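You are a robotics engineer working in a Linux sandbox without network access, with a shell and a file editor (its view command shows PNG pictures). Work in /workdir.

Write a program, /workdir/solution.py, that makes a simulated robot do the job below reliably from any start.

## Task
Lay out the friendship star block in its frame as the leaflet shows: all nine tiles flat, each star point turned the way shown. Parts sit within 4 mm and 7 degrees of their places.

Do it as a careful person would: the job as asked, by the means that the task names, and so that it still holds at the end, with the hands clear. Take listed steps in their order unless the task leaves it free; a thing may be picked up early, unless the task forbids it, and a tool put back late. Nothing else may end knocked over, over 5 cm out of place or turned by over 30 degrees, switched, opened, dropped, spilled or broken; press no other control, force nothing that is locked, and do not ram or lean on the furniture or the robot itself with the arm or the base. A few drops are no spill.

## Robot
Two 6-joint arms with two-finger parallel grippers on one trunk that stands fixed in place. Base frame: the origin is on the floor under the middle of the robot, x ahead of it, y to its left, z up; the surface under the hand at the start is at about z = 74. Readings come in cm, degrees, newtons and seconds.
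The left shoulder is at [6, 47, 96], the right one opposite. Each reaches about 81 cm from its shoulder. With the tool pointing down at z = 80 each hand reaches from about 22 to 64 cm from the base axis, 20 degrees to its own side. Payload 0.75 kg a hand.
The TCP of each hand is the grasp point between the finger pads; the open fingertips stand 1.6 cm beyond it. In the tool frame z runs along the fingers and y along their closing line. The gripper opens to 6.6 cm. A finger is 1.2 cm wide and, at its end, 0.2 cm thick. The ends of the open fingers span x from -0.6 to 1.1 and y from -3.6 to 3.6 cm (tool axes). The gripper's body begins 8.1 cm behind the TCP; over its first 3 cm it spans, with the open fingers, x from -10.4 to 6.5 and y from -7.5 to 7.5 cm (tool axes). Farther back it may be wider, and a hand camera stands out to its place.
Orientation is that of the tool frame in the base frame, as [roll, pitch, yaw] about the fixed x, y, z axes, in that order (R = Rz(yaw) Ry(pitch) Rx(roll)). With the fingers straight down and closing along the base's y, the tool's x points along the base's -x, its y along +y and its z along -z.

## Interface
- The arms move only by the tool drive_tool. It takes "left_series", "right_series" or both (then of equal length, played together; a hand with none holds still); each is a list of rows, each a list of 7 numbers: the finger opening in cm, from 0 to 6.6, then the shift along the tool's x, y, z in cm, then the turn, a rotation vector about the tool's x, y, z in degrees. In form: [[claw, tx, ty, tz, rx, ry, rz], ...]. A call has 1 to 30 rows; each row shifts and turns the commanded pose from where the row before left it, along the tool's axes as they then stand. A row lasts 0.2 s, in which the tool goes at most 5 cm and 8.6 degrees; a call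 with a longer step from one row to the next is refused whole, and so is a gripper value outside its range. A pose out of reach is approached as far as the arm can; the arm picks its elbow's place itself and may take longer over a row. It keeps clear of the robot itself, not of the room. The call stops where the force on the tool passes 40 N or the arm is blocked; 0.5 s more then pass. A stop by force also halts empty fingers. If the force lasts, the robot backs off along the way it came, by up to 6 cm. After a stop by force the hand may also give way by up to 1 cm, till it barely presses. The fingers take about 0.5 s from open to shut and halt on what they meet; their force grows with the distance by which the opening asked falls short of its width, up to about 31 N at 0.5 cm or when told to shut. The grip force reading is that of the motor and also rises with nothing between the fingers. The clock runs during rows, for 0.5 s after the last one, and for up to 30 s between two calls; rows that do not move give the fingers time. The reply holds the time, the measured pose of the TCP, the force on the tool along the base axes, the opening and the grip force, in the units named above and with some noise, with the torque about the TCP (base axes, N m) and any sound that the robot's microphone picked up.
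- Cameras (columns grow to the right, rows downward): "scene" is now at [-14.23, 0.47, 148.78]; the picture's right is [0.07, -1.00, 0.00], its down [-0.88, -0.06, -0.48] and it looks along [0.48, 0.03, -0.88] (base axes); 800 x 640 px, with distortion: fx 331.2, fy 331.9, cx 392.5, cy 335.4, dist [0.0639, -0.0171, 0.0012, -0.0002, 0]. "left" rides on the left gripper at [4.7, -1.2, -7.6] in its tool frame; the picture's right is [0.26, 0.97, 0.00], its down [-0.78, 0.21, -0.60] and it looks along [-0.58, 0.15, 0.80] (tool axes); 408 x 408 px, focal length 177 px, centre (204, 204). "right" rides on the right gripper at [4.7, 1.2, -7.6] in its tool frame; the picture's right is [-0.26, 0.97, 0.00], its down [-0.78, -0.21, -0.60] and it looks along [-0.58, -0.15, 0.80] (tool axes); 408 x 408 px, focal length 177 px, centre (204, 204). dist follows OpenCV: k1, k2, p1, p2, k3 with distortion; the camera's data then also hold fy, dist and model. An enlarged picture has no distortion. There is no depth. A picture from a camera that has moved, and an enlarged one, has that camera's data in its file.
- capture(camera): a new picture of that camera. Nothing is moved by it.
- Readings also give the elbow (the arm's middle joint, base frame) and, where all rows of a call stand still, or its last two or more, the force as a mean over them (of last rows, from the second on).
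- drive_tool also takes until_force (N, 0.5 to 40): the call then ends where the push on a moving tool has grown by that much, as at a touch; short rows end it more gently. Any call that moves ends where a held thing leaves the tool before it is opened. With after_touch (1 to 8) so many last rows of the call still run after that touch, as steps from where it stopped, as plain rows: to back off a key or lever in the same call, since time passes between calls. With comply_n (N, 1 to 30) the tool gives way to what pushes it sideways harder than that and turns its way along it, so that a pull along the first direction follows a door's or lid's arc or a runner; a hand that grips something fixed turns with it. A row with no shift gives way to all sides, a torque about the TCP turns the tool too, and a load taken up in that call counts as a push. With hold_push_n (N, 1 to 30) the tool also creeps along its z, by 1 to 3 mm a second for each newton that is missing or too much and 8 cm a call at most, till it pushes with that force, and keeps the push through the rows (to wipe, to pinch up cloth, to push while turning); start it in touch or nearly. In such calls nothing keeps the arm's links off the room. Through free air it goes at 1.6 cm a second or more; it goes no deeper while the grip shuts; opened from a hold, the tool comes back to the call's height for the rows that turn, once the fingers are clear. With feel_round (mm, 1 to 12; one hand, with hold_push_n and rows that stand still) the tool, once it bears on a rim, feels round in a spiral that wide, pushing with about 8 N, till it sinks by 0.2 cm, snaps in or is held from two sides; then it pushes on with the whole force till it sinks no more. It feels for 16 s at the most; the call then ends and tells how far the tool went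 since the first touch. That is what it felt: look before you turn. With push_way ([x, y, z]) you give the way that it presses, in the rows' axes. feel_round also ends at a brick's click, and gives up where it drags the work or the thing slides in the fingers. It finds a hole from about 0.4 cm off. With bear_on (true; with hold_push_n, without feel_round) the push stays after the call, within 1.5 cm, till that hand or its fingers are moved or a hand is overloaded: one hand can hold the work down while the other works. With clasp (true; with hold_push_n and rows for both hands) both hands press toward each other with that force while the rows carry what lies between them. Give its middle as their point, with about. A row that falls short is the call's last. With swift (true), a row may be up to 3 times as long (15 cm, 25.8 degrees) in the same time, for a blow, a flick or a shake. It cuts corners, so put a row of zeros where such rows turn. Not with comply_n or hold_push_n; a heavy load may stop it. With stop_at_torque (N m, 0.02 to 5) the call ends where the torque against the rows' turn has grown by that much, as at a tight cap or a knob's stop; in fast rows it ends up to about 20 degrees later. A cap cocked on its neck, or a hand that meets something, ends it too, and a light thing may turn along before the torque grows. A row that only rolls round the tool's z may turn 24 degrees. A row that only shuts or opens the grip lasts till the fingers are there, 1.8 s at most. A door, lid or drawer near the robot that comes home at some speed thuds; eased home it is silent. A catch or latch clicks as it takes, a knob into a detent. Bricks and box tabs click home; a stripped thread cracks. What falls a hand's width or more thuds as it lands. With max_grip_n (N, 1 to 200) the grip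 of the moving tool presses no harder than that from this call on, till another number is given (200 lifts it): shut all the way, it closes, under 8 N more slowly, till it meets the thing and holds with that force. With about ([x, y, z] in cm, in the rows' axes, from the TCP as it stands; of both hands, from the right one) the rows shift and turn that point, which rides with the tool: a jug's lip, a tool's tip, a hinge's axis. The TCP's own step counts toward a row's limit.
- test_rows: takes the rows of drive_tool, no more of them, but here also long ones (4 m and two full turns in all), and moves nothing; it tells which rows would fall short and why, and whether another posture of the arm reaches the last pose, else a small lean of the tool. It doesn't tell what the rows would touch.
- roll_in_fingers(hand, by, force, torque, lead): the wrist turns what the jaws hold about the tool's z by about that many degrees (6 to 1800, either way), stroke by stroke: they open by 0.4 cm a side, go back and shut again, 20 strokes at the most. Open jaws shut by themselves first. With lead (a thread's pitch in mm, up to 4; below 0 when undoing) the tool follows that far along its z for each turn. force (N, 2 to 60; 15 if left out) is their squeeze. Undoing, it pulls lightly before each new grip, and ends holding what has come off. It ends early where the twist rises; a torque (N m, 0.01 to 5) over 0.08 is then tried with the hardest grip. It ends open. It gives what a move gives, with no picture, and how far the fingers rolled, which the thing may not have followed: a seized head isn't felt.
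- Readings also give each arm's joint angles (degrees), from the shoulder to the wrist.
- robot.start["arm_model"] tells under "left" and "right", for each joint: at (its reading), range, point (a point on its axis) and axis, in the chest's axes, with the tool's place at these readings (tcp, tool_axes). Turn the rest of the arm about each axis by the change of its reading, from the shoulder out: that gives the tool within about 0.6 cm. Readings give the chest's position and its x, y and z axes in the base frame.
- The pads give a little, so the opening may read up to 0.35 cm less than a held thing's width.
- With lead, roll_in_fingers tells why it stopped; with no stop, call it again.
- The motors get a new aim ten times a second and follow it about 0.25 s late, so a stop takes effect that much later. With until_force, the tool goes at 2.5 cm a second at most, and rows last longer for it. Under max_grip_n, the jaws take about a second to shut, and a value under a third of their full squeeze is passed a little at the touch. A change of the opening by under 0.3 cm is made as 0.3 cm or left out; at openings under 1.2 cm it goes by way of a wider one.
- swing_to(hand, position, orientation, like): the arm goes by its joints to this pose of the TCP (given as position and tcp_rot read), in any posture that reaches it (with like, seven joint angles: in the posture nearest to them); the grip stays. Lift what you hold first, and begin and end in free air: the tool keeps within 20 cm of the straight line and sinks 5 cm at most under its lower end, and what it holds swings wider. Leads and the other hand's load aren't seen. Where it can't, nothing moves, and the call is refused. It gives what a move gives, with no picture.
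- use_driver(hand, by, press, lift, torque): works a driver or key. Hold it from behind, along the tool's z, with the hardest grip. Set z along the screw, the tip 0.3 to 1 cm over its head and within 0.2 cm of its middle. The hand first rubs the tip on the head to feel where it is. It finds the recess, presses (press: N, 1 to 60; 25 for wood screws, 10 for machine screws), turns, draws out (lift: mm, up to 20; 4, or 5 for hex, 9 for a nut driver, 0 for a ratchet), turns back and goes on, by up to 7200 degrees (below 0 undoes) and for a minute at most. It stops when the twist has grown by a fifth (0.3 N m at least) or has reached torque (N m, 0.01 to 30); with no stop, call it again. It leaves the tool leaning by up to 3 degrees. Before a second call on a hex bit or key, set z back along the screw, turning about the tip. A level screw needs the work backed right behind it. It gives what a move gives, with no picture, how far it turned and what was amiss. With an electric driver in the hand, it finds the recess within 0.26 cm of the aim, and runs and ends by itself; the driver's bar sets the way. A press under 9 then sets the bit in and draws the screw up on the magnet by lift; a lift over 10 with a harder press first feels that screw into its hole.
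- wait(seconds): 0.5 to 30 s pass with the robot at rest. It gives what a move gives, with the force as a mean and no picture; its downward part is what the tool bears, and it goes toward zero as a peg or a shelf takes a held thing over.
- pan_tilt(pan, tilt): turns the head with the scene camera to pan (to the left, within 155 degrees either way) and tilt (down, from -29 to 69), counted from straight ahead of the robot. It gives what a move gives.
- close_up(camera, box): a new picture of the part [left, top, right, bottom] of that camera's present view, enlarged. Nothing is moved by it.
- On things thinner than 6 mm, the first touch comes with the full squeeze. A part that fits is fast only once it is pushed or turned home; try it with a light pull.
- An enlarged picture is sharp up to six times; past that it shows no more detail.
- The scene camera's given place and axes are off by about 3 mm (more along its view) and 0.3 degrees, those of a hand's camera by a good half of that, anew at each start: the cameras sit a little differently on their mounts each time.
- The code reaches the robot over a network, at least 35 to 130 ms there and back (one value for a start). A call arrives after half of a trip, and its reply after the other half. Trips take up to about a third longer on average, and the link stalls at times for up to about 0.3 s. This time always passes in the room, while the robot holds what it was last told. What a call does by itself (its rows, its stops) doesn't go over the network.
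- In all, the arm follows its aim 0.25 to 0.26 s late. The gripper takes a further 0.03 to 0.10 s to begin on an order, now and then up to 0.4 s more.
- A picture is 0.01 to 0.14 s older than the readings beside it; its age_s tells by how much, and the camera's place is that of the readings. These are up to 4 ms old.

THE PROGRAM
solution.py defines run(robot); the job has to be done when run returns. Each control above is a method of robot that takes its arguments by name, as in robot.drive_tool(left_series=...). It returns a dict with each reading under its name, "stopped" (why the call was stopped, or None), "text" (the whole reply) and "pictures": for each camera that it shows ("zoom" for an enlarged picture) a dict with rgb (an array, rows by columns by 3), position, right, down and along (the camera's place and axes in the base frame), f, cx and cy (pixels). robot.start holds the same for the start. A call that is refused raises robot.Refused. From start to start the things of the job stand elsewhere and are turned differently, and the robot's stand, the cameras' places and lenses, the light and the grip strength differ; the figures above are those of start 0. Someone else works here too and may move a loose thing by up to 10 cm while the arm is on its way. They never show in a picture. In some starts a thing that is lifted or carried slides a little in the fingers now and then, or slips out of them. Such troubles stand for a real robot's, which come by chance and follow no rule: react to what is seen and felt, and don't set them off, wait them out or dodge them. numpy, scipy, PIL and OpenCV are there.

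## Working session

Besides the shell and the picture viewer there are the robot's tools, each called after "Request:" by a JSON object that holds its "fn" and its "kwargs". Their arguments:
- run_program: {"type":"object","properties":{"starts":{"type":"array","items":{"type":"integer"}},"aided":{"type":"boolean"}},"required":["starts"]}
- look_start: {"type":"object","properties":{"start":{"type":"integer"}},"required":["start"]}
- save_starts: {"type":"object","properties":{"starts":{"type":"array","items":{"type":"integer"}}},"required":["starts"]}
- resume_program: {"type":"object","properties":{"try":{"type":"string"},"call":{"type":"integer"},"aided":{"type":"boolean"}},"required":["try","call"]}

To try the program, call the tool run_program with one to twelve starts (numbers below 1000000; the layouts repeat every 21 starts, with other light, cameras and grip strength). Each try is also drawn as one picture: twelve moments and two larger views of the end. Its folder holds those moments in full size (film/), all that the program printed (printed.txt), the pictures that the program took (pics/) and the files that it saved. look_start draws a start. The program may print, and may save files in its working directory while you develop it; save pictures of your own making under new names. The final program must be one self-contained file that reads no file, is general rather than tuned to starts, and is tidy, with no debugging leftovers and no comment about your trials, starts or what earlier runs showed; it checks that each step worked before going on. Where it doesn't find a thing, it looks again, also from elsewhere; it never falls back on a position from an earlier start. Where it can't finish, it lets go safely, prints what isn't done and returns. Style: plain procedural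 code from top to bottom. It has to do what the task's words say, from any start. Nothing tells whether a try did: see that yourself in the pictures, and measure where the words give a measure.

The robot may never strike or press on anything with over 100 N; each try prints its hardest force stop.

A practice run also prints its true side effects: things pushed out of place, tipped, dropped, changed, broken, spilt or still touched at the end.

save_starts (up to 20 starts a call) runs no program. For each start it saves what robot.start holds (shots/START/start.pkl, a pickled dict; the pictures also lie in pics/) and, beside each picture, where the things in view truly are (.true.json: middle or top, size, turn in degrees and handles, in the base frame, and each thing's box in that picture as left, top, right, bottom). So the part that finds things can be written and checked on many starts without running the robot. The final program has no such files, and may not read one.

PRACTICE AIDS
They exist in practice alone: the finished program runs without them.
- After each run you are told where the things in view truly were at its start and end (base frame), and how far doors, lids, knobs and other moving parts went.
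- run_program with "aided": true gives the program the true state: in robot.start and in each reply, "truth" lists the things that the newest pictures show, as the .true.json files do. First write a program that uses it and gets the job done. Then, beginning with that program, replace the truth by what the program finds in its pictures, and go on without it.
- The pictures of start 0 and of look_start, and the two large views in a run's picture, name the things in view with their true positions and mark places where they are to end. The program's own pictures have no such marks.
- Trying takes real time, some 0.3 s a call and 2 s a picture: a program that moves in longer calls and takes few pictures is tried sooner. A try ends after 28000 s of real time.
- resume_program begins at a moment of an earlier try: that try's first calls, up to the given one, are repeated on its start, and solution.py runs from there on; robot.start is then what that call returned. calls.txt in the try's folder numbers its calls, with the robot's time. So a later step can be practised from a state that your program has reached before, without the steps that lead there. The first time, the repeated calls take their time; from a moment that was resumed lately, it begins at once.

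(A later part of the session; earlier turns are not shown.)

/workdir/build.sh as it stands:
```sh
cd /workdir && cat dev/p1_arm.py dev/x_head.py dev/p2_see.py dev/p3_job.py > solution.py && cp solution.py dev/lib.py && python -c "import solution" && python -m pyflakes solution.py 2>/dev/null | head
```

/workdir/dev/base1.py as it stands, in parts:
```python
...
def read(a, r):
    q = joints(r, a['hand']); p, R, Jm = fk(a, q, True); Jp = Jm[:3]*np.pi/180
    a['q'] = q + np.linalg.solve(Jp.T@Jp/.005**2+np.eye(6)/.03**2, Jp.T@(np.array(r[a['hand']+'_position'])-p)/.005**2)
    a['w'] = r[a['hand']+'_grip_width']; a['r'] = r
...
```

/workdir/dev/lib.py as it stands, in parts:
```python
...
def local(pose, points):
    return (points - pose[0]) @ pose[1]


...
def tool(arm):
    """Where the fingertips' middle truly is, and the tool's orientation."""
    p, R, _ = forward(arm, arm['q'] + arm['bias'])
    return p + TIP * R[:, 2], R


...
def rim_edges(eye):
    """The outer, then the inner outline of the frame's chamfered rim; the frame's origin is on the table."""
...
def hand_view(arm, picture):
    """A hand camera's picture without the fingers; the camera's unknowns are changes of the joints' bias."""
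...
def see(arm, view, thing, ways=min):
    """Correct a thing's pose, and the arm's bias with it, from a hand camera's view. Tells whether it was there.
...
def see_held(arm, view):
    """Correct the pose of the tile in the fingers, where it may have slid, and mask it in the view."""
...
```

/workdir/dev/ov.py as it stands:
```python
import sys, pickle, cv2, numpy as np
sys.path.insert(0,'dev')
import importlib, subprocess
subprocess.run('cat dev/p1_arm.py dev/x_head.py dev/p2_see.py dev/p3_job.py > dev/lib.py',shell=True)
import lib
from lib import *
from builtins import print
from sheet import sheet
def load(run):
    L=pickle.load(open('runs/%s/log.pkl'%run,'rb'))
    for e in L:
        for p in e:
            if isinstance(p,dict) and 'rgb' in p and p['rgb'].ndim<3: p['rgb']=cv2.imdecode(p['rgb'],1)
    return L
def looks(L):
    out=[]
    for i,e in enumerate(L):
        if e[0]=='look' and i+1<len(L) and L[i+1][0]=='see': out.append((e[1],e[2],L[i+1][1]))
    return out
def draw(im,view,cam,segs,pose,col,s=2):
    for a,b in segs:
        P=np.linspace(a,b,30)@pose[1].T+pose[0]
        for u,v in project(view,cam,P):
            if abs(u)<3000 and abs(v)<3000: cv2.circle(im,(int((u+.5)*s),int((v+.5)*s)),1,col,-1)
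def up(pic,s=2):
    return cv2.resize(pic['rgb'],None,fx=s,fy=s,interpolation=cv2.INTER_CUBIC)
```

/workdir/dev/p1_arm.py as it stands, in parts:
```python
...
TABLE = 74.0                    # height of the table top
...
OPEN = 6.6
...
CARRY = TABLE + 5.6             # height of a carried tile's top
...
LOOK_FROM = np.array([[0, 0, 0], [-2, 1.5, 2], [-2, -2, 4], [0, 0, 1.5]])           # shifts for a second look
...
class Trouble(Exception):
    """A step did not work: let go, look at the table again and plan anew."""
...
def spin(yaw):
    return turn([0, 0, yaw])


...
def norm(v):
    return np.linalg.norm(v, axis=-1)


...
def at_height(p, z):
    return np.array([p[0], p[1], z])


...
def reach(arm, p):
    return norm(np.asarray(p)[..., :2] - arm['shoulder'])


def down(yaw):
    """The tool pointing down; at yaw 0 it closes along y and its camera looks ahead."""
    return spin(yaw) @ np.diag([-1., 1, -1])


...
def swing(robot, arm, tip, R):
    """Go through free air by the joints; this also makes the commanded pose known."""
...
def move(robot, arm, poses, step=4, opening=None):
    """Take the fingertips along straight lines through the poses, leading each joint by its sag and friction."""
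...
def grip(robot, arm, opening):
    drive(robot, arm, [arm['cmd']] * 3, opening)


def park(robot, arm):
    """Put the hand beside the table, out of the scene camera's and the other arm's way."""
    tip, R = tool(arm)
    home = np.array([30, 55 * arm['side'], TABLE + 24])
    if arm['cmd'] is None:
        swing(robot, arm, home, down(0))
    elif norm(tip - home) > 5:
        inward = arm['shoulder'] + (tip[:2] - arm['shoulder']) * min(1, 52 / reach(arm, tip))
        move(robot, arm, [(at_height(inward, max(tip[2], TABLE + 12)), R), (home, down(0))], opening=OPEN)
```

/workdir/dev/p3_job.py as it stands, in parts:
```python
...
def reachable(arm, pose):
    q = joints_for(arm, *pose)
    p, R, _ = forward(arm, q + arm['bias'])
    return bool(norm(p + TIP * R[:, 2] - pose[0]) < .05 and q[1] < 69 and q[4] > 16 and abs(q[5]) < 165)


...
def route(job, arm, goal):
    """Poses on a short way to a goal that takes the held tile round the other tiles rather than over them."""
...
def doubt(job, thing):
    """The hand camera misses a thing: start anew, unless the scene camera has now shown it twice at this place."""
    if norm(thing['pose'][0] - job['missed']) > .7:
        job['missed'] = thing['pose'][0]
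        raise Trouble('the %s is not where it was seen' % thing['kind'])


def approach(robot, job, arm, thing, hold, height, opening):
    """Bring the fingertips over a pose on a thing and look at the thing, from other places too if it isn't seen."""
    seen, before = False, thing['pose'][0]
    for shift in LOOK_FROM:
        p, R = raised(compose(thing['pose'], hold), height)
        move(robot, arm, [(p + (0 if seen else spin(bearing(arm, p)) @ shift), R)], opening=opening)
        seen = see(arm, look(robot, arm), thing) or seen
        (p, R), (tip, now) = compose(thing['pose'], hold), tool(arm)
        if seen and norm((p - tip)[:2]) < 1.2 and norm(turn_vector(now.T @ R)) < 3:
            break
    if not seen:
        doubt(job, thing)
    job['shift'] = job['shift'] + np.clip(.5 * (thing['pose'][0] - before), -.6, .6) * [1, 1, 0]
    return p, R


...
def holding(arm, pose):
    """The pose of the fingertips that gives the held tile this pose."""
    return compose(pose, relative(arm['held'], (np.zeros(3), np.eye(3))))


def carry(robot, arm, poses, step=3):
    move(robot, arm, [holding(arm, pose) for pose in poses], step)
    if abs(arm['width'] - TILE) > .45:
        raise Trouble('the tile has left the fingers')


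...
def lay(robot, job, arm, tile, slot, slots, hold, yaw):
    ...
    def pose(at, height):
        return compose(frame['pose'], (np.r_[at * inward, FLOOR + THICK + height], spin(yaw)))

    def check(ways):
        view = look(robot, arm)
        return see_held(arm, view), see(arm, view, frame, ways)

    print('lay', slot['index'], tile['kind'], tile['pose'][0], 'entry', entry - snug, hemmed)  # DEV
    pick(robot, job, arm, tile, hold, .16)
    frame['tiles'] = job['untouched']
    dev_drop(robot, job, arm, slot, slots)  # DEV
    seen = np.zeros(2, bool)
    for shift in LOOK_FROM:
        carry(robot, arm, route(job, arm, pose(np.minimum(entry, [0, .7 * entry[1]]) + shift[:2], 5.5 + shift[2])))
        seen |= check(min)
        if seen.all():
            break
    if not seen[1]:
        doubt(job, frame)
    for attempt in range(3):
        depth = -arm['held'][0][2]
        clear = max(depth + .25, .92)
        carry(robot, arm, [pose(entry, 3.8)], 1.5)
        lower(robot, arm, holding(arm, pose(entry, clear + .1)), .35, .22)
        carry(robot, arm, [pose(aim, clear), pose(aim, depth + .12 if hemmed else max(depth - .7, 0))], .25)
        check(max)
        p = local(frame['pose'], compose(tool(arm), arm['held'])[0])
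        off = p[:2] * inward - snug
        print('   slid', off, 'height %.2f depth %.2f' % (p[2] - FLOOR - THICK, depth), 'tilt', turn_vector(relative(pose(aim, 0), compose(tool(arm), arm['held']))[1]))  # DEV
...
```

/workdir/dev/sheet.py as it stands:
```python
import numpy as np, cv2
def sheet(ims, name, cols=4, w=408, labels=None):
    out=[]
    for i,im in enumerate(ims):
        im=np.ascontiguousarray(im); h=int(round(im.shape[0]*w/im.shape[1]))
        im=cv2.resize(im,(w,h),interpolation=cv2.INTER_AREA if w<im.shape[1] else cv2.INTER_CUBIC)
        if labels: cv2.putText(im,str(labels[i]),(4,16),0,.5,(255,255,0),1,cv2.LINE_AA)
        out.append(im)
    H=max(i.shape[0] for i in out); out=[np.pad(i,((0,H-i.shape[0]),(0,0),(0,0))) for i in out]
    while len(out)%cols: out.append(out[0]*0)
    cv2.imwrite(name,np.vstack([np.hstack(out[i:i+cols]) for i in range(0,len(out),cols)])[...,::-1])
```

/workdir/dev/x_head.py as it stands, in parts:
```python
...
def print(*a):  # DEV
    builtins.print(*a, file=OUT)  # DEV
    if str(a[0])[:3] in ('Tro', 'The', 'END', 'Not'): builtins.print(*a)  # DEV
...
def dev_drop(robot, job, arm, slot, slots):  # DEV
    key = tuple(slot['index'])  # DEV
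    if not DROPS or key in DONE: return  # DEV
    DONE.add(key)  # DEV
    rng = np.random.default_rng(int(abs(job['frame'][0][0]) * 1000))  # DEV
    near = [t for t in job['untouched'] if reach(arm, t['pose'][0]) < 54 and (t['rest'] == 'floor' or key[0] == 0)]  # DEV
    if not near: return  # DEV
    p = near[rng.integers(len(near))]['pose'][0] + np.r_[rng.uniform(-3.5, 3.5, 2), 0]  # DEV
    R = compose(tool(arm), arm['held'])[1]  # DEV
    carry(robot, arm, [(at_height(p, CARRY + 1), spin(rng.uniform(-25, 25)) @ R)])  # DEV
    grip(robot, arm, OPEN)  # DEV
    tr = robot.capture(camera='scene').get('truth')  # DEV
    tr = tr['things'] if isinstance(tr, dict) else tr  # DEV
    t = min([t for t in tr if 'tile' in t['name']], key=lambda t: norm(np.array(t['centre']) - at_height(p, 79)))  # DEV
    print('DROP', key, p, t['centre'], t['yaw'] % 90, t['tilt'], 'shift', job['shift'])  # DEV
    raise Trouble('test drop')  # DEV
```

```bash
cd /workdir && for s in 10 13 19 11; do echo "== $s"; grep -n -B7 -E "^Trouble: (the|a move)" runs/018_start$s/log.txt | grep -v -E "sank|lower|Trouble: test" | cut -c1-175; done
```

```text
== 10
150-   route [ 51.96 -17.47] [array([ 56., -24.])] [ 57. -32.]
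151-survey [0.23 0.72] [ 44.71 -15.57] 6.4 9 co f 5.04 -5.20 y0.5 t1.4 | po f 4.69 -0.08 y0.1 t0.8 | co f 4.70 5.09 y-0.4 t0.8
152-lay [1 0] point [ 56.93 -32.58  75.6 ] entry [-1.15 -0.6 ] False
153-   see point False [0.22 0.44 0.72 1.   0.33] [2.2  0.63 0.  ] -0.0 bias [-0.18  0.15  0.42  1.36  0.73  0.72]
154-   see point False [0.56 0.44 0.39 0.89 0.56] [1.06 1.39 0.  ] -0.1 bias [-0.31  0.11  0.28  1.29  0.69  0.72]
155-   see point False [0.27 0.   0.   1.   0.11] [1.23 0.51 0.  ] 0.2 bias [-0.19  0.12  0.26  1.33  0.71  0.73]
156-   see point False [0.11 0.56 0.28 0.89 0.28] [2.49 0.65 0.  ] -0.1 bias [-0.13  0.13  0.39  1.36  0.88  0.7 ]
157:Trouble: the point is not where it was seen
--
247-   see frame False [1. 0. 1. 0. 0. 0. 1. 0.] [0.02 0.   0.  ] 0.0 bias [-0.13  0.02  0.05  1.32  0.46  0.8 ]
248-   route [ 41.43 -11.62] [] [41.02 -8.2 ]
249-   held [1.   0.5  0.75 1.   1.  ] [ 0.09 -0.04 -0.66] [-0.   -0.01  0.01] [ 0.02 -0.15 -0.04] 4.97
250-   see frame False [1.  0.3 1.  0.  0.  0.  1.  0. ] [-0.01  0.22 -0.  ] 0.0 bias [-0.16 -0.    0.05  1.34  0.49  0.77]
251-   route [40.86 -8.24] [] [43.24 -9.96]
252-   held [0.88 0.67 1.   1.   1.  ] [ 0.1  -0.05 -0.66] [ 0.   -0.01  0.  ] [ 0.01 -0.15 -0.04] 4.97
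253-   see frame False [1.   0.   1.   0.   0.   0.06 1.   0.  ] [-0.03  0.16 -0.  ] 0.2 bias [-0.15  0.01  0.05  1.31  0.5   0.86]
254:Trouble: the frame is not where it was seen
== 13
120-stray [60.43 33.66 75.6 ] [('corner', '0.70', array([58.94, 32.62, 76.68])), ('corner', '0.66', array([58.27, 32.71, 77.06]))]
121-settled corner askew [ 55.05 -30.66  77.65] [ 2.13 30.47  0.  ] -20.2 score 0.81
122-shift right corner [ 55.05 -30.66  77.65] to [ 61.  -38.   75.6] cost 0.8 True
123-   see corner False [0.28 0.17 0.39 0.33 0.17] [-1.02  0.2  -0.03] -0.4 bias [ 0.26  0.07 -0.08 -3.17  0.65  0.64]
124-   see corner False [0.61 0.44 0.5  0.28 0.39] [-0.63  0.02  0.03] 1.9 bias [ 0.27  0.09 -0.04 -3.16  0.65  0.73]
125-   see corner False [0.23 0.   0.39 0.61 0.11] [-1.41 -0.25  0.01] -2.1 bias [ 0.27  0.05 -0.15 -3.14  0.51  0.59]
126-   see corner False [0.28 0.39 0.28 0.33 0.28] [-1.06  0.08 -0.  ] -0.2 bias [ 0.2   0.05 -0.08 -3.16  0.58  0.59]
127:Trouble: the corner is not where it was seen
--
135-   see corner False [0.22 0.44 0.28 0.33 0.17] [-1.12  0.05  0.02] -0.2 bias [ 0.18  0.05 -0.08 -3.14  0.55  0.57]
136-   see corner False [0.39 0.5  0.33 0.22 0.17] [-1.32 -0.23 -0.06] 0.4 bias [ 0.18 -0.03 -0.17 -3.13  0.47  0.57]
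137-   see corner False [0.23 0.   0.39 0.61 0.11] [-1.4  -0.3   0.01] -1.3 bias [ 0.18  0.01 -0.15 -3.1   0.39  0.55]
138-   see corner False [0.28 0.5  0.39 0.33 0.44] [-1.03  0.04  0.05] 0.0 bias [ 0.13  0.05 -0.06 -3.12  0.48  0.54]
141-   grip 0.0 [-0.17 -0.01 -0.42]
142:Trouble: the fingers missed the corner
--
184-   grip 4.96 [0.06 0.06 0.06]
185-   route [ 53.55 -31.49] [array([ 38., -21.])] [ 40.29 -16.96]
186-   held [1.   0.14 0.78 0.67 1.  ] [ 0.26 -0.01 -0.6 ] [-0.02 -0.01  0.  ] [ 0.01 -0.27 -0.02] 4.96
187-   see frame True [0.89 1.   0.   0.9  0.   1.   1.   0.9 ] [0.12 0.07 0.  ] 0.0 bias [ 0.19  0.09  0.03 -3.24  0.47  0.87]
190:Trouble: a move was stopped: stopped in row 4 (right hand): the held thing left the tool; the commanded pose is now the measured one
--
229-   slid [-0.26 -0.08] height 0.56 depth 0.70 tilt [-0.24  0.11  0.42]
230-survey [ 0.19 -1.23] [ 41.44 -14.  ] 0.5 9 co f 4.85 -5.17 y0.2 t0.5 | po f 4.98 -0.05 y0.2 t0.8 | co f 4.64 5.12 y0.1 t1.2 | po f -0.36 -5.20 y0.1 t0.5 | ce f -0.23 0.08 
231-lay [1 2] point [ 42.01 -31.86  75.6 ] entry [-1.2  -0.84] True
232-   see point True [0.83 0.61 1.   1.  ] [0.04 0.08 0.  ] -0.1 bias [ 0.21  0.14  0.03 -3.23  0.51  0.81]
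235-   grip 4.96 [-0.15 -0.01  0.02]
236:Trouble: a move was stopped: stopped in row 6 (right hand): the held thing left the tool; the commanded pose is now the measured one
--
287-   route [ 47.65 -20.76] [] [ 48. -32.]
288-survey [ 0.4  -1.16] [ 41.66 -13.94] 0.5 9 co f 4.88 -5.20 y-0.2 t0.7 | po f 5.13 -0.07 y-0.1 t0.9 | co f 5.21 5.14 y0.6 t1.0 | po f -0.33 -5.22 y0.2 t1.1 | ce f -0.07 -0.
289-lay [2 0] corner [ 48.02 -32.1   75.6 ] entry [-1.09 -0.6 ] False
290-   see corner True [1. 1. 1. 1.] [-0.27 -0.16 -0.  ] 0.4 bias [ 0.24  0.14 -0.03 -3.39  0.45  0.93]
292-   grip 4.96 [-0.14  0.08 -0.03]
293-   route [ 48.06 -32.11] [array([ 35., -24.])] [ 35.68 -17.24]
294:Trouble: a move was stopped: stopped in row 9 (right hand): the held thing left the tool; the commanded pose is now the measured one
--
381-   route [ 42.7  -16.95] [array([ 44., -27.])] [ 43. -32.]
382-survey [ 0.37 -1.08] [ 41.82 -13.94] 1.1 9 co f 5.20 -5.18 y-0.2 t1.0 | po f 5.19 -0.02 y-0.1 t1.0 | co f 5.20 5.16 y0.3 t0.9 | po f 0.07 -5.19 y-0.5 t1.6 s0.89 1.00 | ce 
383-lay [2 2] corner [ 42.88 -32.18  75.6 ] entry [-0.74 -0.84] True
384-   see corner True [1. 1. 1. 1.] [-0.19 -0.12  0.  ] -0.1 bias [ 0.2   0.17 -0.01 -3.28  0.56  0.68]
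386-   grip 4.96 [-0.05 -0.01  0.03]
387-   route [ 43.02 -32.16] [array([ 29., -21.]), array([32., -9.])] [36.05 -8.28]
388:Trouble: a move was stopped: stopped in row 14 (right hand): the held thing left the tool; the commanded pose is now the measured one
== 19
114-   grip 4.97 [-0.09 -0.07 -0.17]
115-   route [ 50.56 -18.6 ] [array([ 56., -24.])] [ 60. -33.]
116-survey [0.25 0.62] [ 44.87 -16.13] -3.8 9 co f 4.94 -5.16 y-0.1 t1.0 | po f 4.89 0.54 y-0.1 t0.7
117-lay [0 2] corner [ 60.04 -33.24  75.6 ] entry [-0.6 -1.3] True
118-   see corner True [1.   0.72 0.89 1.  ] [-0.28 -0.28  0.  ] 0.2 bias [-0.2  -0.03 -0.1   2.1  -1.68  2.28]
120-   grip 0.0 [-0.23  0.   -0.16]
121:Trouble: the fingers missed the corner
--
153-   route [ 49.82 -25.36] [] [ 46. -34.]
154-survey [0.08 0.58] [ 44.69 -16.21] -3.9 9 co f 4.90 -5.19 y0.6 t1.5 | po f 4.87 -0.06 y0.4 t1.6 | co f 4.51 5.06 y0.5 t1.3
155-lay [1 0] point [ 45.89 -34.29  75.6 ] entry [-0.97 -0.6 ] True
156-   see point True [0.89 0.89 0.94 1.  ] [ 0.2  0.1 -0. ] -0.2 bias [-0.2  -0.05 -0.08  1.97 -1.66  2.4 ]
158-   grip 4.96 [-0.05  0.08  0.01]
159-   route [ 46.28 -33.75] [array([ 41., -24.])] [ 43.66 -19.4 ]
160:Trouble: a move was stopped: stopped in row 30 (right hand): the held thing left the tool; the commanded pose is now the measured one
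--
210-survey [-0.05  0.66] [ 44.62 -16.13] -3.7 9 co f 5.21 -5.17 y-0.0 t0.6 | po f 5.07 -0.04 y0.7 t1.4 | co f 4.53 5.09 y0.7 t1.2 | po f -0.02 -4.56 y0.4 t0.4
211-lay [1 1] centre [ 59.8  -32.41  75.6 ] entry [-1.31 -1.28] True
212-   see centre True [1.   0.94 0.94 1.   0.33] [ 0.26  0.19 -0.  ] 0.4 bias [-0.18 -0.06 -0.04  2.13 -1.61  2.36]
215-   grip 4.96 [0.02 0.06 0.04]
216-   route [ 60.36 -31.97] [array([ 38., -27.]), array([ 38., -15.])] [ 43.55 -14.94]
217:Trouble: a move was stopped: stopped in row 5 (right hand): the held thing left the tool; the commanded pose is now the measured one
== 11
126-   slid [-0.46 -0.11] height 0.85 depth 0.79 tilt [ 0.15 -0.34 -0.48]
127-survey [0.38 0.6 ] [44.81 16.36] -4.6 9 co f 4.63 -5.03 y-0.4 t1.1 | po f 4.93 0.09 y-0.5 t1.7 | co f 4.99 5.21 y-0.5 t1.4
128-lay [1 0] point [43.32 35.4  75.6 ] entry [-0.91 -0.6 ] False
129-   see point True [1.   0.56 1.   1.  ] [-0.06 -0.19 -0.  ] 0.0 bias [ 0.13  0.08  0.01 -1.24 -0.35 -1.66]
132-   grip 4.95 [-0.01 -0.07 -0.07]
133:Trouble: a move was stopped: stopped in row 4 (left hand): the held thing left the tool; the commanded pose is now the measured one
```

```bash
cd /workdir && cat dev/t20.py; sed -n 238,262p runs/018_start10/log.txt | cut -c1-170; for s in 10 11 12 13 14 17 19; do awk -v s=$s '/^lay/{sl=$2 $3; n=0} /see frame/{n++; if(n==1 && $3=="False") print s, sl, $0}' runs/018_start$s/log.txt | cut -c1-90; done
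```

```text
from ov import *
L=load(sys.argv[1])
ls=[e for e in L if e[0]=='look']
print(len(ls))
idx=[int(a) for a in sys.argv[2:]]
ims=[]
for i in idx:
    arm,pic=ls[i][1],ls[i][2]
    im=up(pic)
    if arm['held'] is not None:
        view=hand_view(dict(arm),pic)
        camera = arm['mount'][0] - TIP * UP, arm['mount'][1]
        eye=local(arm['held'],camera[0])
        draw(im,view,camera,tile_edges(eye),arm['held'],(255,0,0))
    cv2.putText(im,str(i),(10,30),0,1,(255,0,0),2)
    ims.append(im)
while len(ims)%2: ims.append(ims[0]*0)
cv2.imwrite('/tmp/a.png',np.vstack([np.hstack(ims[k:k+2]) for k in range(0,len(ims),2)])[:,:,::-1])
lay [1 2] point [ 47.89 -33.37  75.6 ] entry [-1.06 -0.77] True
   see point True [0.5 1.  1.  1. ] [0.07 0.21 0.  ] 0.1 bias [-0.17  0.04  0.09  1.51  0.56  0.74]
   lower 0 [-0.09  0.09 -0.01] trim 0.02
   grip 4.97 [-0.1   0.12 -0.04]
   route [ 48.03 -33.18] [array([ 38., -24.]), array([ 38., -12.])] [43.24 -9.96]
   held [0.57 0.56 0.56 1.   1.  ] [ 0.1  -0.01 -0.68] [-0.01 -0.01  0.03] [ 0.01 -0.18 -0.01] 4.97
   see frame False [1. 0. 1. 0. 0. 0. 1. 0.] [-0.02 -0.   -0.  ] 0.1 bias [-0.15  0.02  0.06  1.38  0.52  0.82]
   route [ 43.24 -10.1 ] [] [ 41.43 -11.68]
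   held [1.   0.56 0.89 1.   1.  ] [ 0.1  -0.03 -0.67] [-0.   -0.02  0.  ] [ 0.02 -0.12 -0.03] 4.97
   see frame False [1. 0. 1. 0. 0. 0. 1. 0.] [0.02 0.   0.  ] 0.0 bias [-0.13  0.02  0.05  1.32  0.46  0.8 ]
   route [ 41.43 -11.62] [] [41.02 -8.2 ]
   held [1.   0.5  0.75 1.   1.  ] [ 0.09 -0.04 -0.66] [-0.   -0.01  0.01] [ 0.02 -0.15 -0.04] 4.97
   see frame False [1.  0.3 1.  0.  0.  0.  1.  0. ] [-0.01  0.22 -0.  ] 0.0 bias [-0.16 -0.    0.05  1.34  0.49  0.77]
   route [40.86 -8.24] [] [43.24 -9.96]
   held [0.88 0.67 1.   1.   1.  ] [ 0.1  -0.05 -0.66] [ 0.   -0.01  0.  ] [ 0.01 -0.15 -0.04] 4.97
   see frame False [1.   0.   1.   0.   0.   0.06 1.   0.  ] [-0.03  0.16 -0.  ] 0.2 bias [-0.15  0.01  0.05  1.31  0.5   0.86]
Trouble: the frame is not where it was seen
   route [ 43.5 -10.1] [] [34.  1.]
survey [0.25 0.88] [ 44.83 -15.4 ] 6.7 9 co f 5.22 -5.16 y-0.4 t1.5 | po f 5.16 0.01 y0.7 t0.8 | co f 4.78 5.15 y1.5 t0.8 | po f 0.01 -5.17 y0.3 t0.6 | ce f -0.01 -0.02 y
lay [1 2] point [34.09  0.96 75.6 ] entry [-1.06 -0.77] True
   see point True [1.   0.83 1.   1.  ] [-0.17 -0.19  0.  ] -0.1 bias [-0.11  0.05  0.07  1.48  0.57  0.58]
   lower 0 [ 0.03 -0.08  0.12] trim -0.00
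      sank [ 0.05 -0.06  0.1 ]
      sank [0.09 0.04 0.09]
      sank [ 0.13  0.05 -0.  ]
10 [12]    see frame False [1. 0. 1. 0. 0. 0. 1. 0.] [-0.02 -0.   -0.  ] 0.1 bias [-0.15  
12 [10]    see frame False [1.   0.   1.   0.06 0.   0.   1.   0.  ] [-0.18 -0.02 -0.  ] 0
17 [12]    see frame False [1.  0.  1.  0.  0.  0.3 1.  0. ] [0.14 0.06 0.  ] 0.2 bias [ 0
```

```bash
cd /workdir && cat > dev/t36.py <<'EOF'
from ov import *
ims=[]
for run in ('018_start10','018_start12','018_start17'):
    L=load(run); k=0
    for arm,pic,thing in looks(L):
        if thing['kind']=='frame' and arm['held'] is not None:
            arm=dict(arm); view=hand_view(arm,pic); see_held(arm,view); th=dict(thing)
            if tool(arm)[0][2]>79.5 and not see(arm,view,th):
                im=up(pic,1.5); cam=view['camera'](np.zeros(6))
                m=cv2.resize(view['seen'],im.shape[1::-1]); im=(im*(.6+.4*m[...,None])).astype(np.uint8)
                draw(im,view,cam,rim_edges(local(th['pose'],cam[0])),th['pose'],(255,0,0),1.5)
                k+=1
                if k<=(4 if run.endswith('10') else 1): ims.append(im)
sheet(ims,'/tmp/a.png',3,520)
EOF
python dev/t36.py
```

```text
(no output)
```

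View /tmp/a.png

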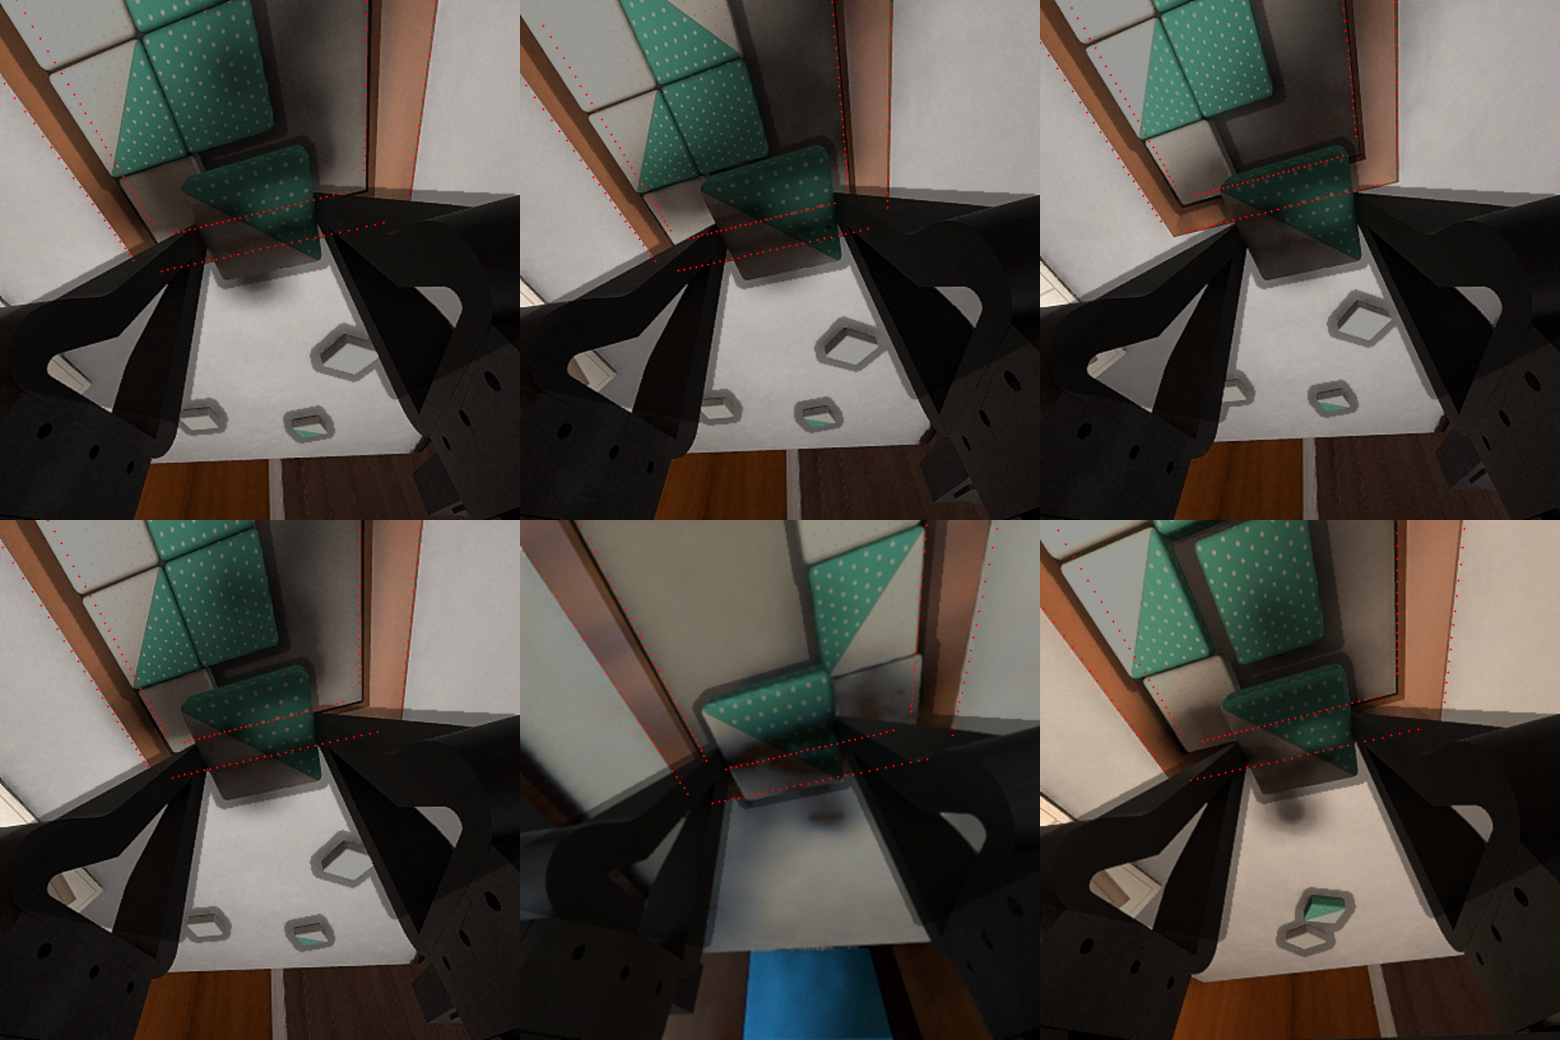

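```bash
cd /workdir && grep -h -A4 "^nudge" runs/018_*/log.txt | cut -c1-200 | head -30; grep -c "False$" runs/018_*/log.txt; python - <<'EOF'
s=open('dev/p3_job.py').read()
old=s[s.index("    for shift in LOOK_FROM:\n        carry(robot, arm, route("):s.index("        seen |= check(min)")]
s=s.replace(old,"""    for at, height in (np.minimum(entry, [0, .7 * entry[1]]), 5.5), (.6 * entry, 5.5), ([-4, 0], 7), ([0, 0], 7):
        carry(robot, arm, route(job, arm, pose(at, height)))
""")
open('dev/p3_job.py','w').write(s)
s=open('dev/p1_arm.py').read()
old=s[s.index("    if arm['cmd'] is None:\n        swing(robot, arm, home"):]
s=s.replace(old,"""    if norm(tip - home) > 5:
        if arm['cmd'] is not None:
            inward = arm['shoulder'] + (tip[:2] - arm['shoulder']) * min(1, 52 / reach(arm, tip))
            move(robot, arm, [(at_height(inward, max(tip[2], TABLE + 12)), R), (home, down(0))], opening=OPEN)
        swing(robot, arm, home, down(0))
""")
s=s.replace("""    \"\"\"Put the hand beside the table, out of the scene camera's and the other arm's way.\"\"\"""","""    \"\"\"Put the hand beside the table, out of the scene camera's and the other arm's way, and set its command anew.\"\"\"""")
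open('dev/p1_arm.py','w').write(s)
s=open('dev/x_head.py').read()
s=s.replace("    carry(robot, arm, [(at_height(p, CARRY + 1), spin(rng.uniform(-25, 25)) @ R)])  # DEV","    pose = at_height(p, CARRY + 1), spin(rng.uniform(-25, 25)) @ R  # DEV\n    if not reachable(arm, holding(arm, pose)): return  # DEV\n    carry(robot, arm, [pose])  # DEV")
open('dev/x_head.py','w').write(s)
EOF
sh build.sh; tail -12 dev/p1_arm.py
```

```text
runs/018_start10/log.txt:7
runs/018_start11/log.txt:6
runs/018_start12/log.txt:5
runs/018_start13/log.txt:8
runs/018_start14/log.txt:6
runs/018_start17/log.txt:6
runs/018_start18/log.txt:3
runs/018_start19/log.txt:5
    drive(robot, arm, [arm['cmd']] * 3, opening)


def park(robot, arm):
    """Put the hand beside the table, out of the scene camera's and the other arm's way, and set its command anew."""
    tip, R = tool(arm)
    home = np.array([30, 55 * arm['side'], TABLE + 24])
    if norm(tip - home) > 5:
        if arm['cmd'] is not None:
            inward = arm['shoulder'] + (tip[:2] - arm['shoulder']) * min(1, 52 / reach(arm, tip))
            move(robot, arm, [(at_height(inward, max(tip[2], TABLE + 12)), R), (home, down(0))], opening=OPEN)
        swing(robot, arm, home, down(0))
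```

```bash
cd /workdir && python - <<'EOF'
s=open('dev/p1_arm.py').read()
s=s.replace("""    if norm(tip - home) > 5:
        if arm['cmd'] is not None:
            inward = arm['shoulder'] + (tip[:2] - arm['shoulder']) * min(1, 52 / reach(arm, tip))
            move(robot, arm, [(at_height(inward, max(tip[2], TABLE + 12)), R), (home, down(0))], opening=OPEN)
        swing(robot, arm, home, down(0))
""","""    if arm['cmd'] is not None:
        if norm(tip - home) < 5:
            return
        inward = arm['shoulder'] + (tip[:2] - arm['shoulder']) * min(1, 52 / reach(arm, tip))
        move(robot, arm, [(at_height(inward, max(tip[2], TABLE + 12)), R), (home, down(0))], opening=OPEN)
    swing(robot, arm, home, down(0))
""")
open('dev/p1_arm.py','w').write(s)
s=open('dev/p3_job.py').read()
s=s.replace("""        doubt(job, frame)
    for attempt in range(3):""","""        doubt(job, frame)
    dev_ride(robot, job, arm, slot, pose, snug, entry)  # DEV
    for attempt in range(3):""")
open('dev/p3_job.py','w').write(s)
open('dev/x_head.py','a').write('''RIDES = False  # DEV
TRIED = {}  # DEV
def dev_ride(robot, job, arm, slot, pose, snug, entry):  # DEV
    key = tuple(slot['index'])  # DEV
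    if not RIDES or 2 not in key or key in TRIED: return  # DEV
    TRIED[key] = 1  # DEV
    rng = np.random.default_rng(int(abs(job['frame'][0][0]) * 1000))  # DEV
    at = entry - rng.uniform(0, 1.2, 2) * rng.integers(0, 2, 2)  # DEV
    h = rng.uniform(1.8, 5)  # DEV
    p, R = pose(at, h)  # DEV
    carry(robot, arm, [(p, spin(rng.uniform(-6, 6)) @ R)], 1.5)  # DEV
    grip(robot, arm, OPEN)  # DEV
    print('RIDE', key, at - snug, h)  # DEV
    raise Trouble('test')  # DEV
''')
EOF
sh build.sh && sed -i 's/^RIDES = False/RIDES = True; TROUBLES = 18/' solution.py && grep -n "^RIDES" solution.py
```

```text
294:RIDES = True; TROUBLES = 18  # DEV
```

Request:
{"fn": "run_program", "kwargs": {"starts": [18,2,3,5,8,9], "aided": true}}

```text
start 18: the program ran to its end; ended at 640 s after 437 calls; force stops 0; side effects: none; picture: runs/019_start18/film.png
truly, at the start (base frame, cm): block frame middle [57.4, -8.2, 74.8], turned -94.0 degrees; corner tile middle [52.8, 13.5, 74.8], turned 135.0 degrees; star point tile middle [46.3, -36.8, 74.8], turned -121.0 degrees; corner tile middle [58.5, -38.9, 74.8], turned -162.0 degrees; star point tile middle [44.0, 16.9, 74.8], turned 41.0 degrees; centre tile middle [39.0, 1.9, 74.8], turned -39.0 degrees; star point tile middle [64.6, -26.6, 74.8], turned -177.0 degrees; corner tile middle [34.3, -12.2, 74.8], turned -12.0 degrees; star point tile middle [46.0, 29.7, 74.8], turned -30.0 degrees; corner tile middle [61.5, 12.5, 74.8], turned -27.0 degrees
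truly, at the end (base frame, cm): block frame middle [56.9, -8.0, 74.8], turned -93.0 degrees; corner tile middle [51.5, -12.9, 75.6], turned 87.0 degrees; star point tile middle [56.5, -13.2, 75.6], turned 177.0 degrees; corner tile middle [61.6, -13.4, 75.6], turned 177.0 degrees; star point tile middle [57.0, -3.0, 75.6], turned -2.0 degrees; centre tile middle [56.8, -8.1, 75.6], turned -93.0 degrees; star point tile middle [61.9, -8.3, 75.6], turned -93.0 degrees; corner tile middle [62.1, -3.2, 75.6], turned -92.0 degrees; star point tile middle [51.7, -7.8, 75.6], turned 87.0 degrees; corner tile middle [51.9, -2.8, 75.6], turned 177.0 degrees
Trouble: test
Trouble: test
Trouble: a move was stopped: stopped in row 8 (right hand): the held thing left the tool; the commanded pose is now the measured one
Trouble: test
Trouble: test
Trouble: test
The block is laid: all nine tiles lie flat in the frame as the leaflet shows.
END laid 9

start 2: the program ran to its end; ended at 541 s after 379 calls; force stops 0; side effects: none; picture: runs/019_start2/film.png
truly, at the start (base frame, cm): block frame middle [46.9, -9.8, 74.8], turned 95.0 degrees; corner tile middle [53.9, 31.2, 74.8], turned 13.0 degrees; star point tile middle [64.1, -11.1, 74.8], turned 154.0 degrees; corner tile middle [60.7, -30.6, 74.8], turned -145.0 degrees; star point tile middle [64.0, 16.4, 74.8], turned 47.0 degrees; centre tile middle [54.8, 7.7, 74.8], turned -82.0 degrees; star point tile middle [48.1, -29.1, 74.8], turned 93.0 degrees; corner tile middle [44.8, -41.6, 74.8], turned 26.0 degrees; star point tile middle [34.9, 18.3, 74.8], turned 14.0 degrees; corner tile middle [44.0, 32.3, 74.8], turned -70.0 degrees
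truly, at the end (base frame, cm): block frame middle [43.6, -14.8, 74.8], turned 94.0 degrees; corner tile middle [53.9, 31.2, 74.8], turned 13.0 degrees; star point tile middle [48.8, -14.5, 75.6], turned -86.0 degrees; corner tile middle [49.2, -19.6, 75.6], turned -176.0 degrees; star point tile middle [38.4, -12.8, 75.6], turned 95.0 degrees; centre tile middle [43.7, -14.9, 75.6], turned -176.0 degrees; star point tile middle [44.1, -20.0, 75.6], turned -176.0 degrees; corner tile middle [48.3, -9.3, 75.6], turned 6.0 degrees; star point tile middle [43.2, -9.7, 75.6], turned 6.0 degrees; corner tile middle [38.9, -19.3, 75.6], turned -175.0 degrees
Trouble: test
Trouble: test
Trouble: test
Trouble: test
Trouble: a point tile cannot be gripped
Trouble: a point tile cannot be gripped
Trouble: a point tile cannot be gripped
Trouble: a point tile cannot be gripped
Trouble: a point tile cannot be gripped
Trouble: a point tile cannot be gripped
Trouble: a point tile cannot be gripped
Trouble: a point tile cannot be gripped
Trouble: a point tile cannot be gripped
Trouble: a point tile cannot be gripped
Trouble: a point tile cannot be gripped
Trouble: a point tile cannot be gripped
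Trouble: a point tile cannot be gripped
Trouble: a point tile cannot be gripped
Trouble: a point tile cannot be gripped
Not done: 2 of the nine tiles are not in their places.
END laid 7

start 3: the program ran to its end; ended at 753 s after 498 calls; force stops 0; side effects: none; picture: runs/019_start3/film.png
truly, at the start (base frame, cm): block frame middle [47.8, -4.5, 74.8], turned -89.0 degrees; corner tile middle [49.0, 14.6, 74.8], turned 80.0 degrees; star point tile middle [37.3, -25.0, 74.8], turned -168.0 degrees; corner tile middle [34.3, -36.0, 74.8], turned -66.0 degrees; star point tile middle [55.5, 23.1, 74.8], turned -4.0 degrees; centre tile middle [28.7, 25.3, 74.8], turned 99.0 degrees; star point tile middle [52.9, -34.0, 74.8], turned -1.0 degrees; corner tile middle [60.7, -28.0, 74.8], turned 48.0 degrees; star point tile middle [39.4, 21.6, 74.8], turned 0.0 degrees; corner tile middle [65.1, 27.9, 74.8], turned -19.0 degrees
truly, at the end (base frame, cm): block frame middle [47.9, -3.8, 74.8], turned -88.0 degrees; corner tile middle [43.0, -9.2, 75.6], turned 2.0 degrees; star point tile middle [48.0, -9.0, 75.6], turned -178.0 degrees; corner tile middle [52.7, 1.4, 75.6], turned -87.0 degrees; star point tile middle [42.8, -4.1, 75.6], turned 92.0 degrees; centre tile middle [47.9, -3.9, 75.6], turned 2.0 degrees; star point tile middle [53.0, -3.8, 75.6], turned -88.0 degrees; corner tile middle [53.1, -8.9, 75.6], turned 2.0 degrees; star point tile middle [47.6, 1.2, 75.6], turned 3.0 degrees; corner tile middle [42.5, 1.0, 75.6], turned -178.0 degrees
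Trouble: test
Trouble: test
Trouble: test
Trouble: test
Trouble: test
The block is laid: all nine tiles lie flat in the frame as the leaflet shows.
END laid 9

start 5: the program ran to its end; ended at 677 s after 455 calls; force stops 0; side effects: none; picture: runs/019_start5/film.png
truly, at the start (base frame, cm): block frame middle [56.0, 1.1, 74.8], turned -97.0 degrees; corner tile middle [57.0, 33.3, 74.8], turned 173.0 degrees; star point tile middle [55.2, -17.0, 74.8], turned 159.0 degrees; corner tile middle [58.8, -28.2, 74.8], turned 157.0 degrees; star point tile middle [53.4, 24.1, 74.8], turned 128.0 degrees; centre tile middle [39.4, 25.7, 74.8], turned -113.0 degrees; star point tile middle [44.6, -25.4, 74.8], turned 96.0 degrees; corner tile middle [68.1, -22.3, 74.8], turned 1.0 degrees; star point tile middle [68.7, 30.6, 74.8], turned -20.0 degrees; corner tile middle [35.8, 37.6, 74.8], turned 144.0 degrees
truly, at the end (base frame, cm): block frame middle [55.6, -0.4, 74.8], turned -101.0 degrees; corner tile middle [61.4, 3.8, 75.6], turned 169.0 degrees; star point tile middle [54.5, -5.2, 75.6], turned 169.0 degrees; corner tile middle [51.4, 5.7, 75.6], turned -101.0 degrees; star point tile middle [56.4, 4.7, 75.6], turned -11.0 degrees; centre tile middle [55.5, -0.3, 75.6], turned -101.0 degrees; star point tile middle [50.5, 0.7, 75.6], turned 79.0 degrees; corner tile middle [49.5, -4.3, 75.6], turned 79.0 degrees; star point tile middle [60.5, -1.2, 75.6], turned -101.0 degrees; corner tile middle [59.5, -6.2, 75.6], turned 169.0 degrees
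Trouble: test
Trouble: test
Trouble: test
Trouble: test
Trouble: test
The block is laid: all nine tiles lie flat in the frame as the leaflet shows.
END laid 9

start 8: the program ran to its end; ended at 711 s after 498 calls; force stops 0; side effects: none; picture: runs/019_start8/film.png
truly, at the start (base frame, cm): block frame middle [40.9, -6.8, 74.8], turned -12.0 degrees; corner tile middle [62.7, 24.7, 74.8], turned 117.0 degrees; star point tile middle [66.3, -39.5, 74.8], turned -89.0 degrees; corner tile middle [55.5, -34.4, 74.8], turned 167.0 degrees; star point tile middle [27.1, 9.8, 74.8], turned 89.0 degrees; centre tile middle [42.2, 12.4, 74.8], turned -91.0 degrees; star point tile middle [27.0, -29.7, 74.8], turned 103.0 degrees; corner tile middle [58.5, -23.0, 74.8], turned 80.0 degrees; star point tile middle [49.1, 23.0, 74.8], turned 12.0 degrees; corner tile middle [59.9, 9.6, 74.8], turned -26.0 degrees; star block leaflet middle [80.7, -9.4, 87.3], turned -88.0 degrees
truly, at the end (base frame, cm): block frame middle [40.8, -7.0, 74.8], turned -8.0 degrees; corner tile middle [36.5, -1.3, 75.6], turned -97.0 degrees; star point tile middle [45.9, -7.8, 75.6], turned -98.0 degrees; corner tile middle [46.6, -2.8, 75.6], turned 172.0 degrees; star point tile middle [41.6, -2.0, 75.6], turned -7.0 degrees; centre tile middle [40.9, -7.1, 75.6], turned 172.0 degrees; star point tile middle [40.1, -12.1, 75.6], turned 172.0 degrees; corner tile middle [45.2, -12.9, 75.6], turned 82.0 degrees; star point tile middle [35.8, -6.4, 75.6], turned 82.0 degrees; corner tile middle [35.1, -11.4, 75.6], turned 172.0 degrees
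Trouble: test
Trouble: test
Trouble: test
Trouble: test
Trouble: test
The block is laid: all nine tiles lie flat in the frame as the leaflet shows.
END laid 9

start 9: the program ran to its end; ended at 695 s after 475 calls; force stops 0; side effects: none; picture: runs/019_start9/film.png
truly, at the start (base frame, cm): block frame middle [43.3, -1.6, 74.8], turned -178.0 degrees; corner tile middle [53.1, 25.2, 74.8], turned 78.0 degrees; star point tile middle [33.1, -20.8, 74.8], turned -157.0 degrees; corner tile middle [67.1, -29.1, 74.8], turned 180.0 degrees; star point tile middle [70.5, 23.0, 74.8], turned -56.0 degrees; centre tile middle [60.1, 10.3, 74.8], turned -109.0 degrees; star point tile middle [44.2, -34.3, 74.8], turned 91.0 degrees; corner tile middle [58.2, -18.7, 74.8], turned -152.0 degrees; star point tile middle [36.6, 19.1, 74.8], turned -109.0 degrees; corner tile middle [61.7, -1.0, 74.8], turned -139.0 degrees
truly, at the end (base frame, cm): block frame middle [40.4, -2.2, 74.8], turned -177.0 degrees; corner tile middle [34.9, 2.4, 75.6], turned 3.0 degrees; star point tile middle [40.9, -7.4, 75.6], turned -177.0 degrees; corner tile middle [45.9, -7.1, 75.6], turned -177.0 degrees; star point tile middle [35.4, -2.7, 75.6], turned 93.0 degrees; centre tile middle [40.5, -2.3, 75.6], turned -177.0 degrees; star point tile middle [45.6, -2.0, 75.6], turned -87.0 degrees; corner tile middle [35.8, -7.7, 75.6], turned -177.0 degrees; star point tile middle [40.2, 2.7, 75.6], turned 4.0 degrees; corner tile middle [45.3, 3.0, 75.6], turned -177.0 degrees
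Trouble: test
Trouble: test
Trouble: test
Trouble: test
Trouble: test
The block is laid: all nine tiles lie flat in the frame as the leaflet shows.
END laid 9
```

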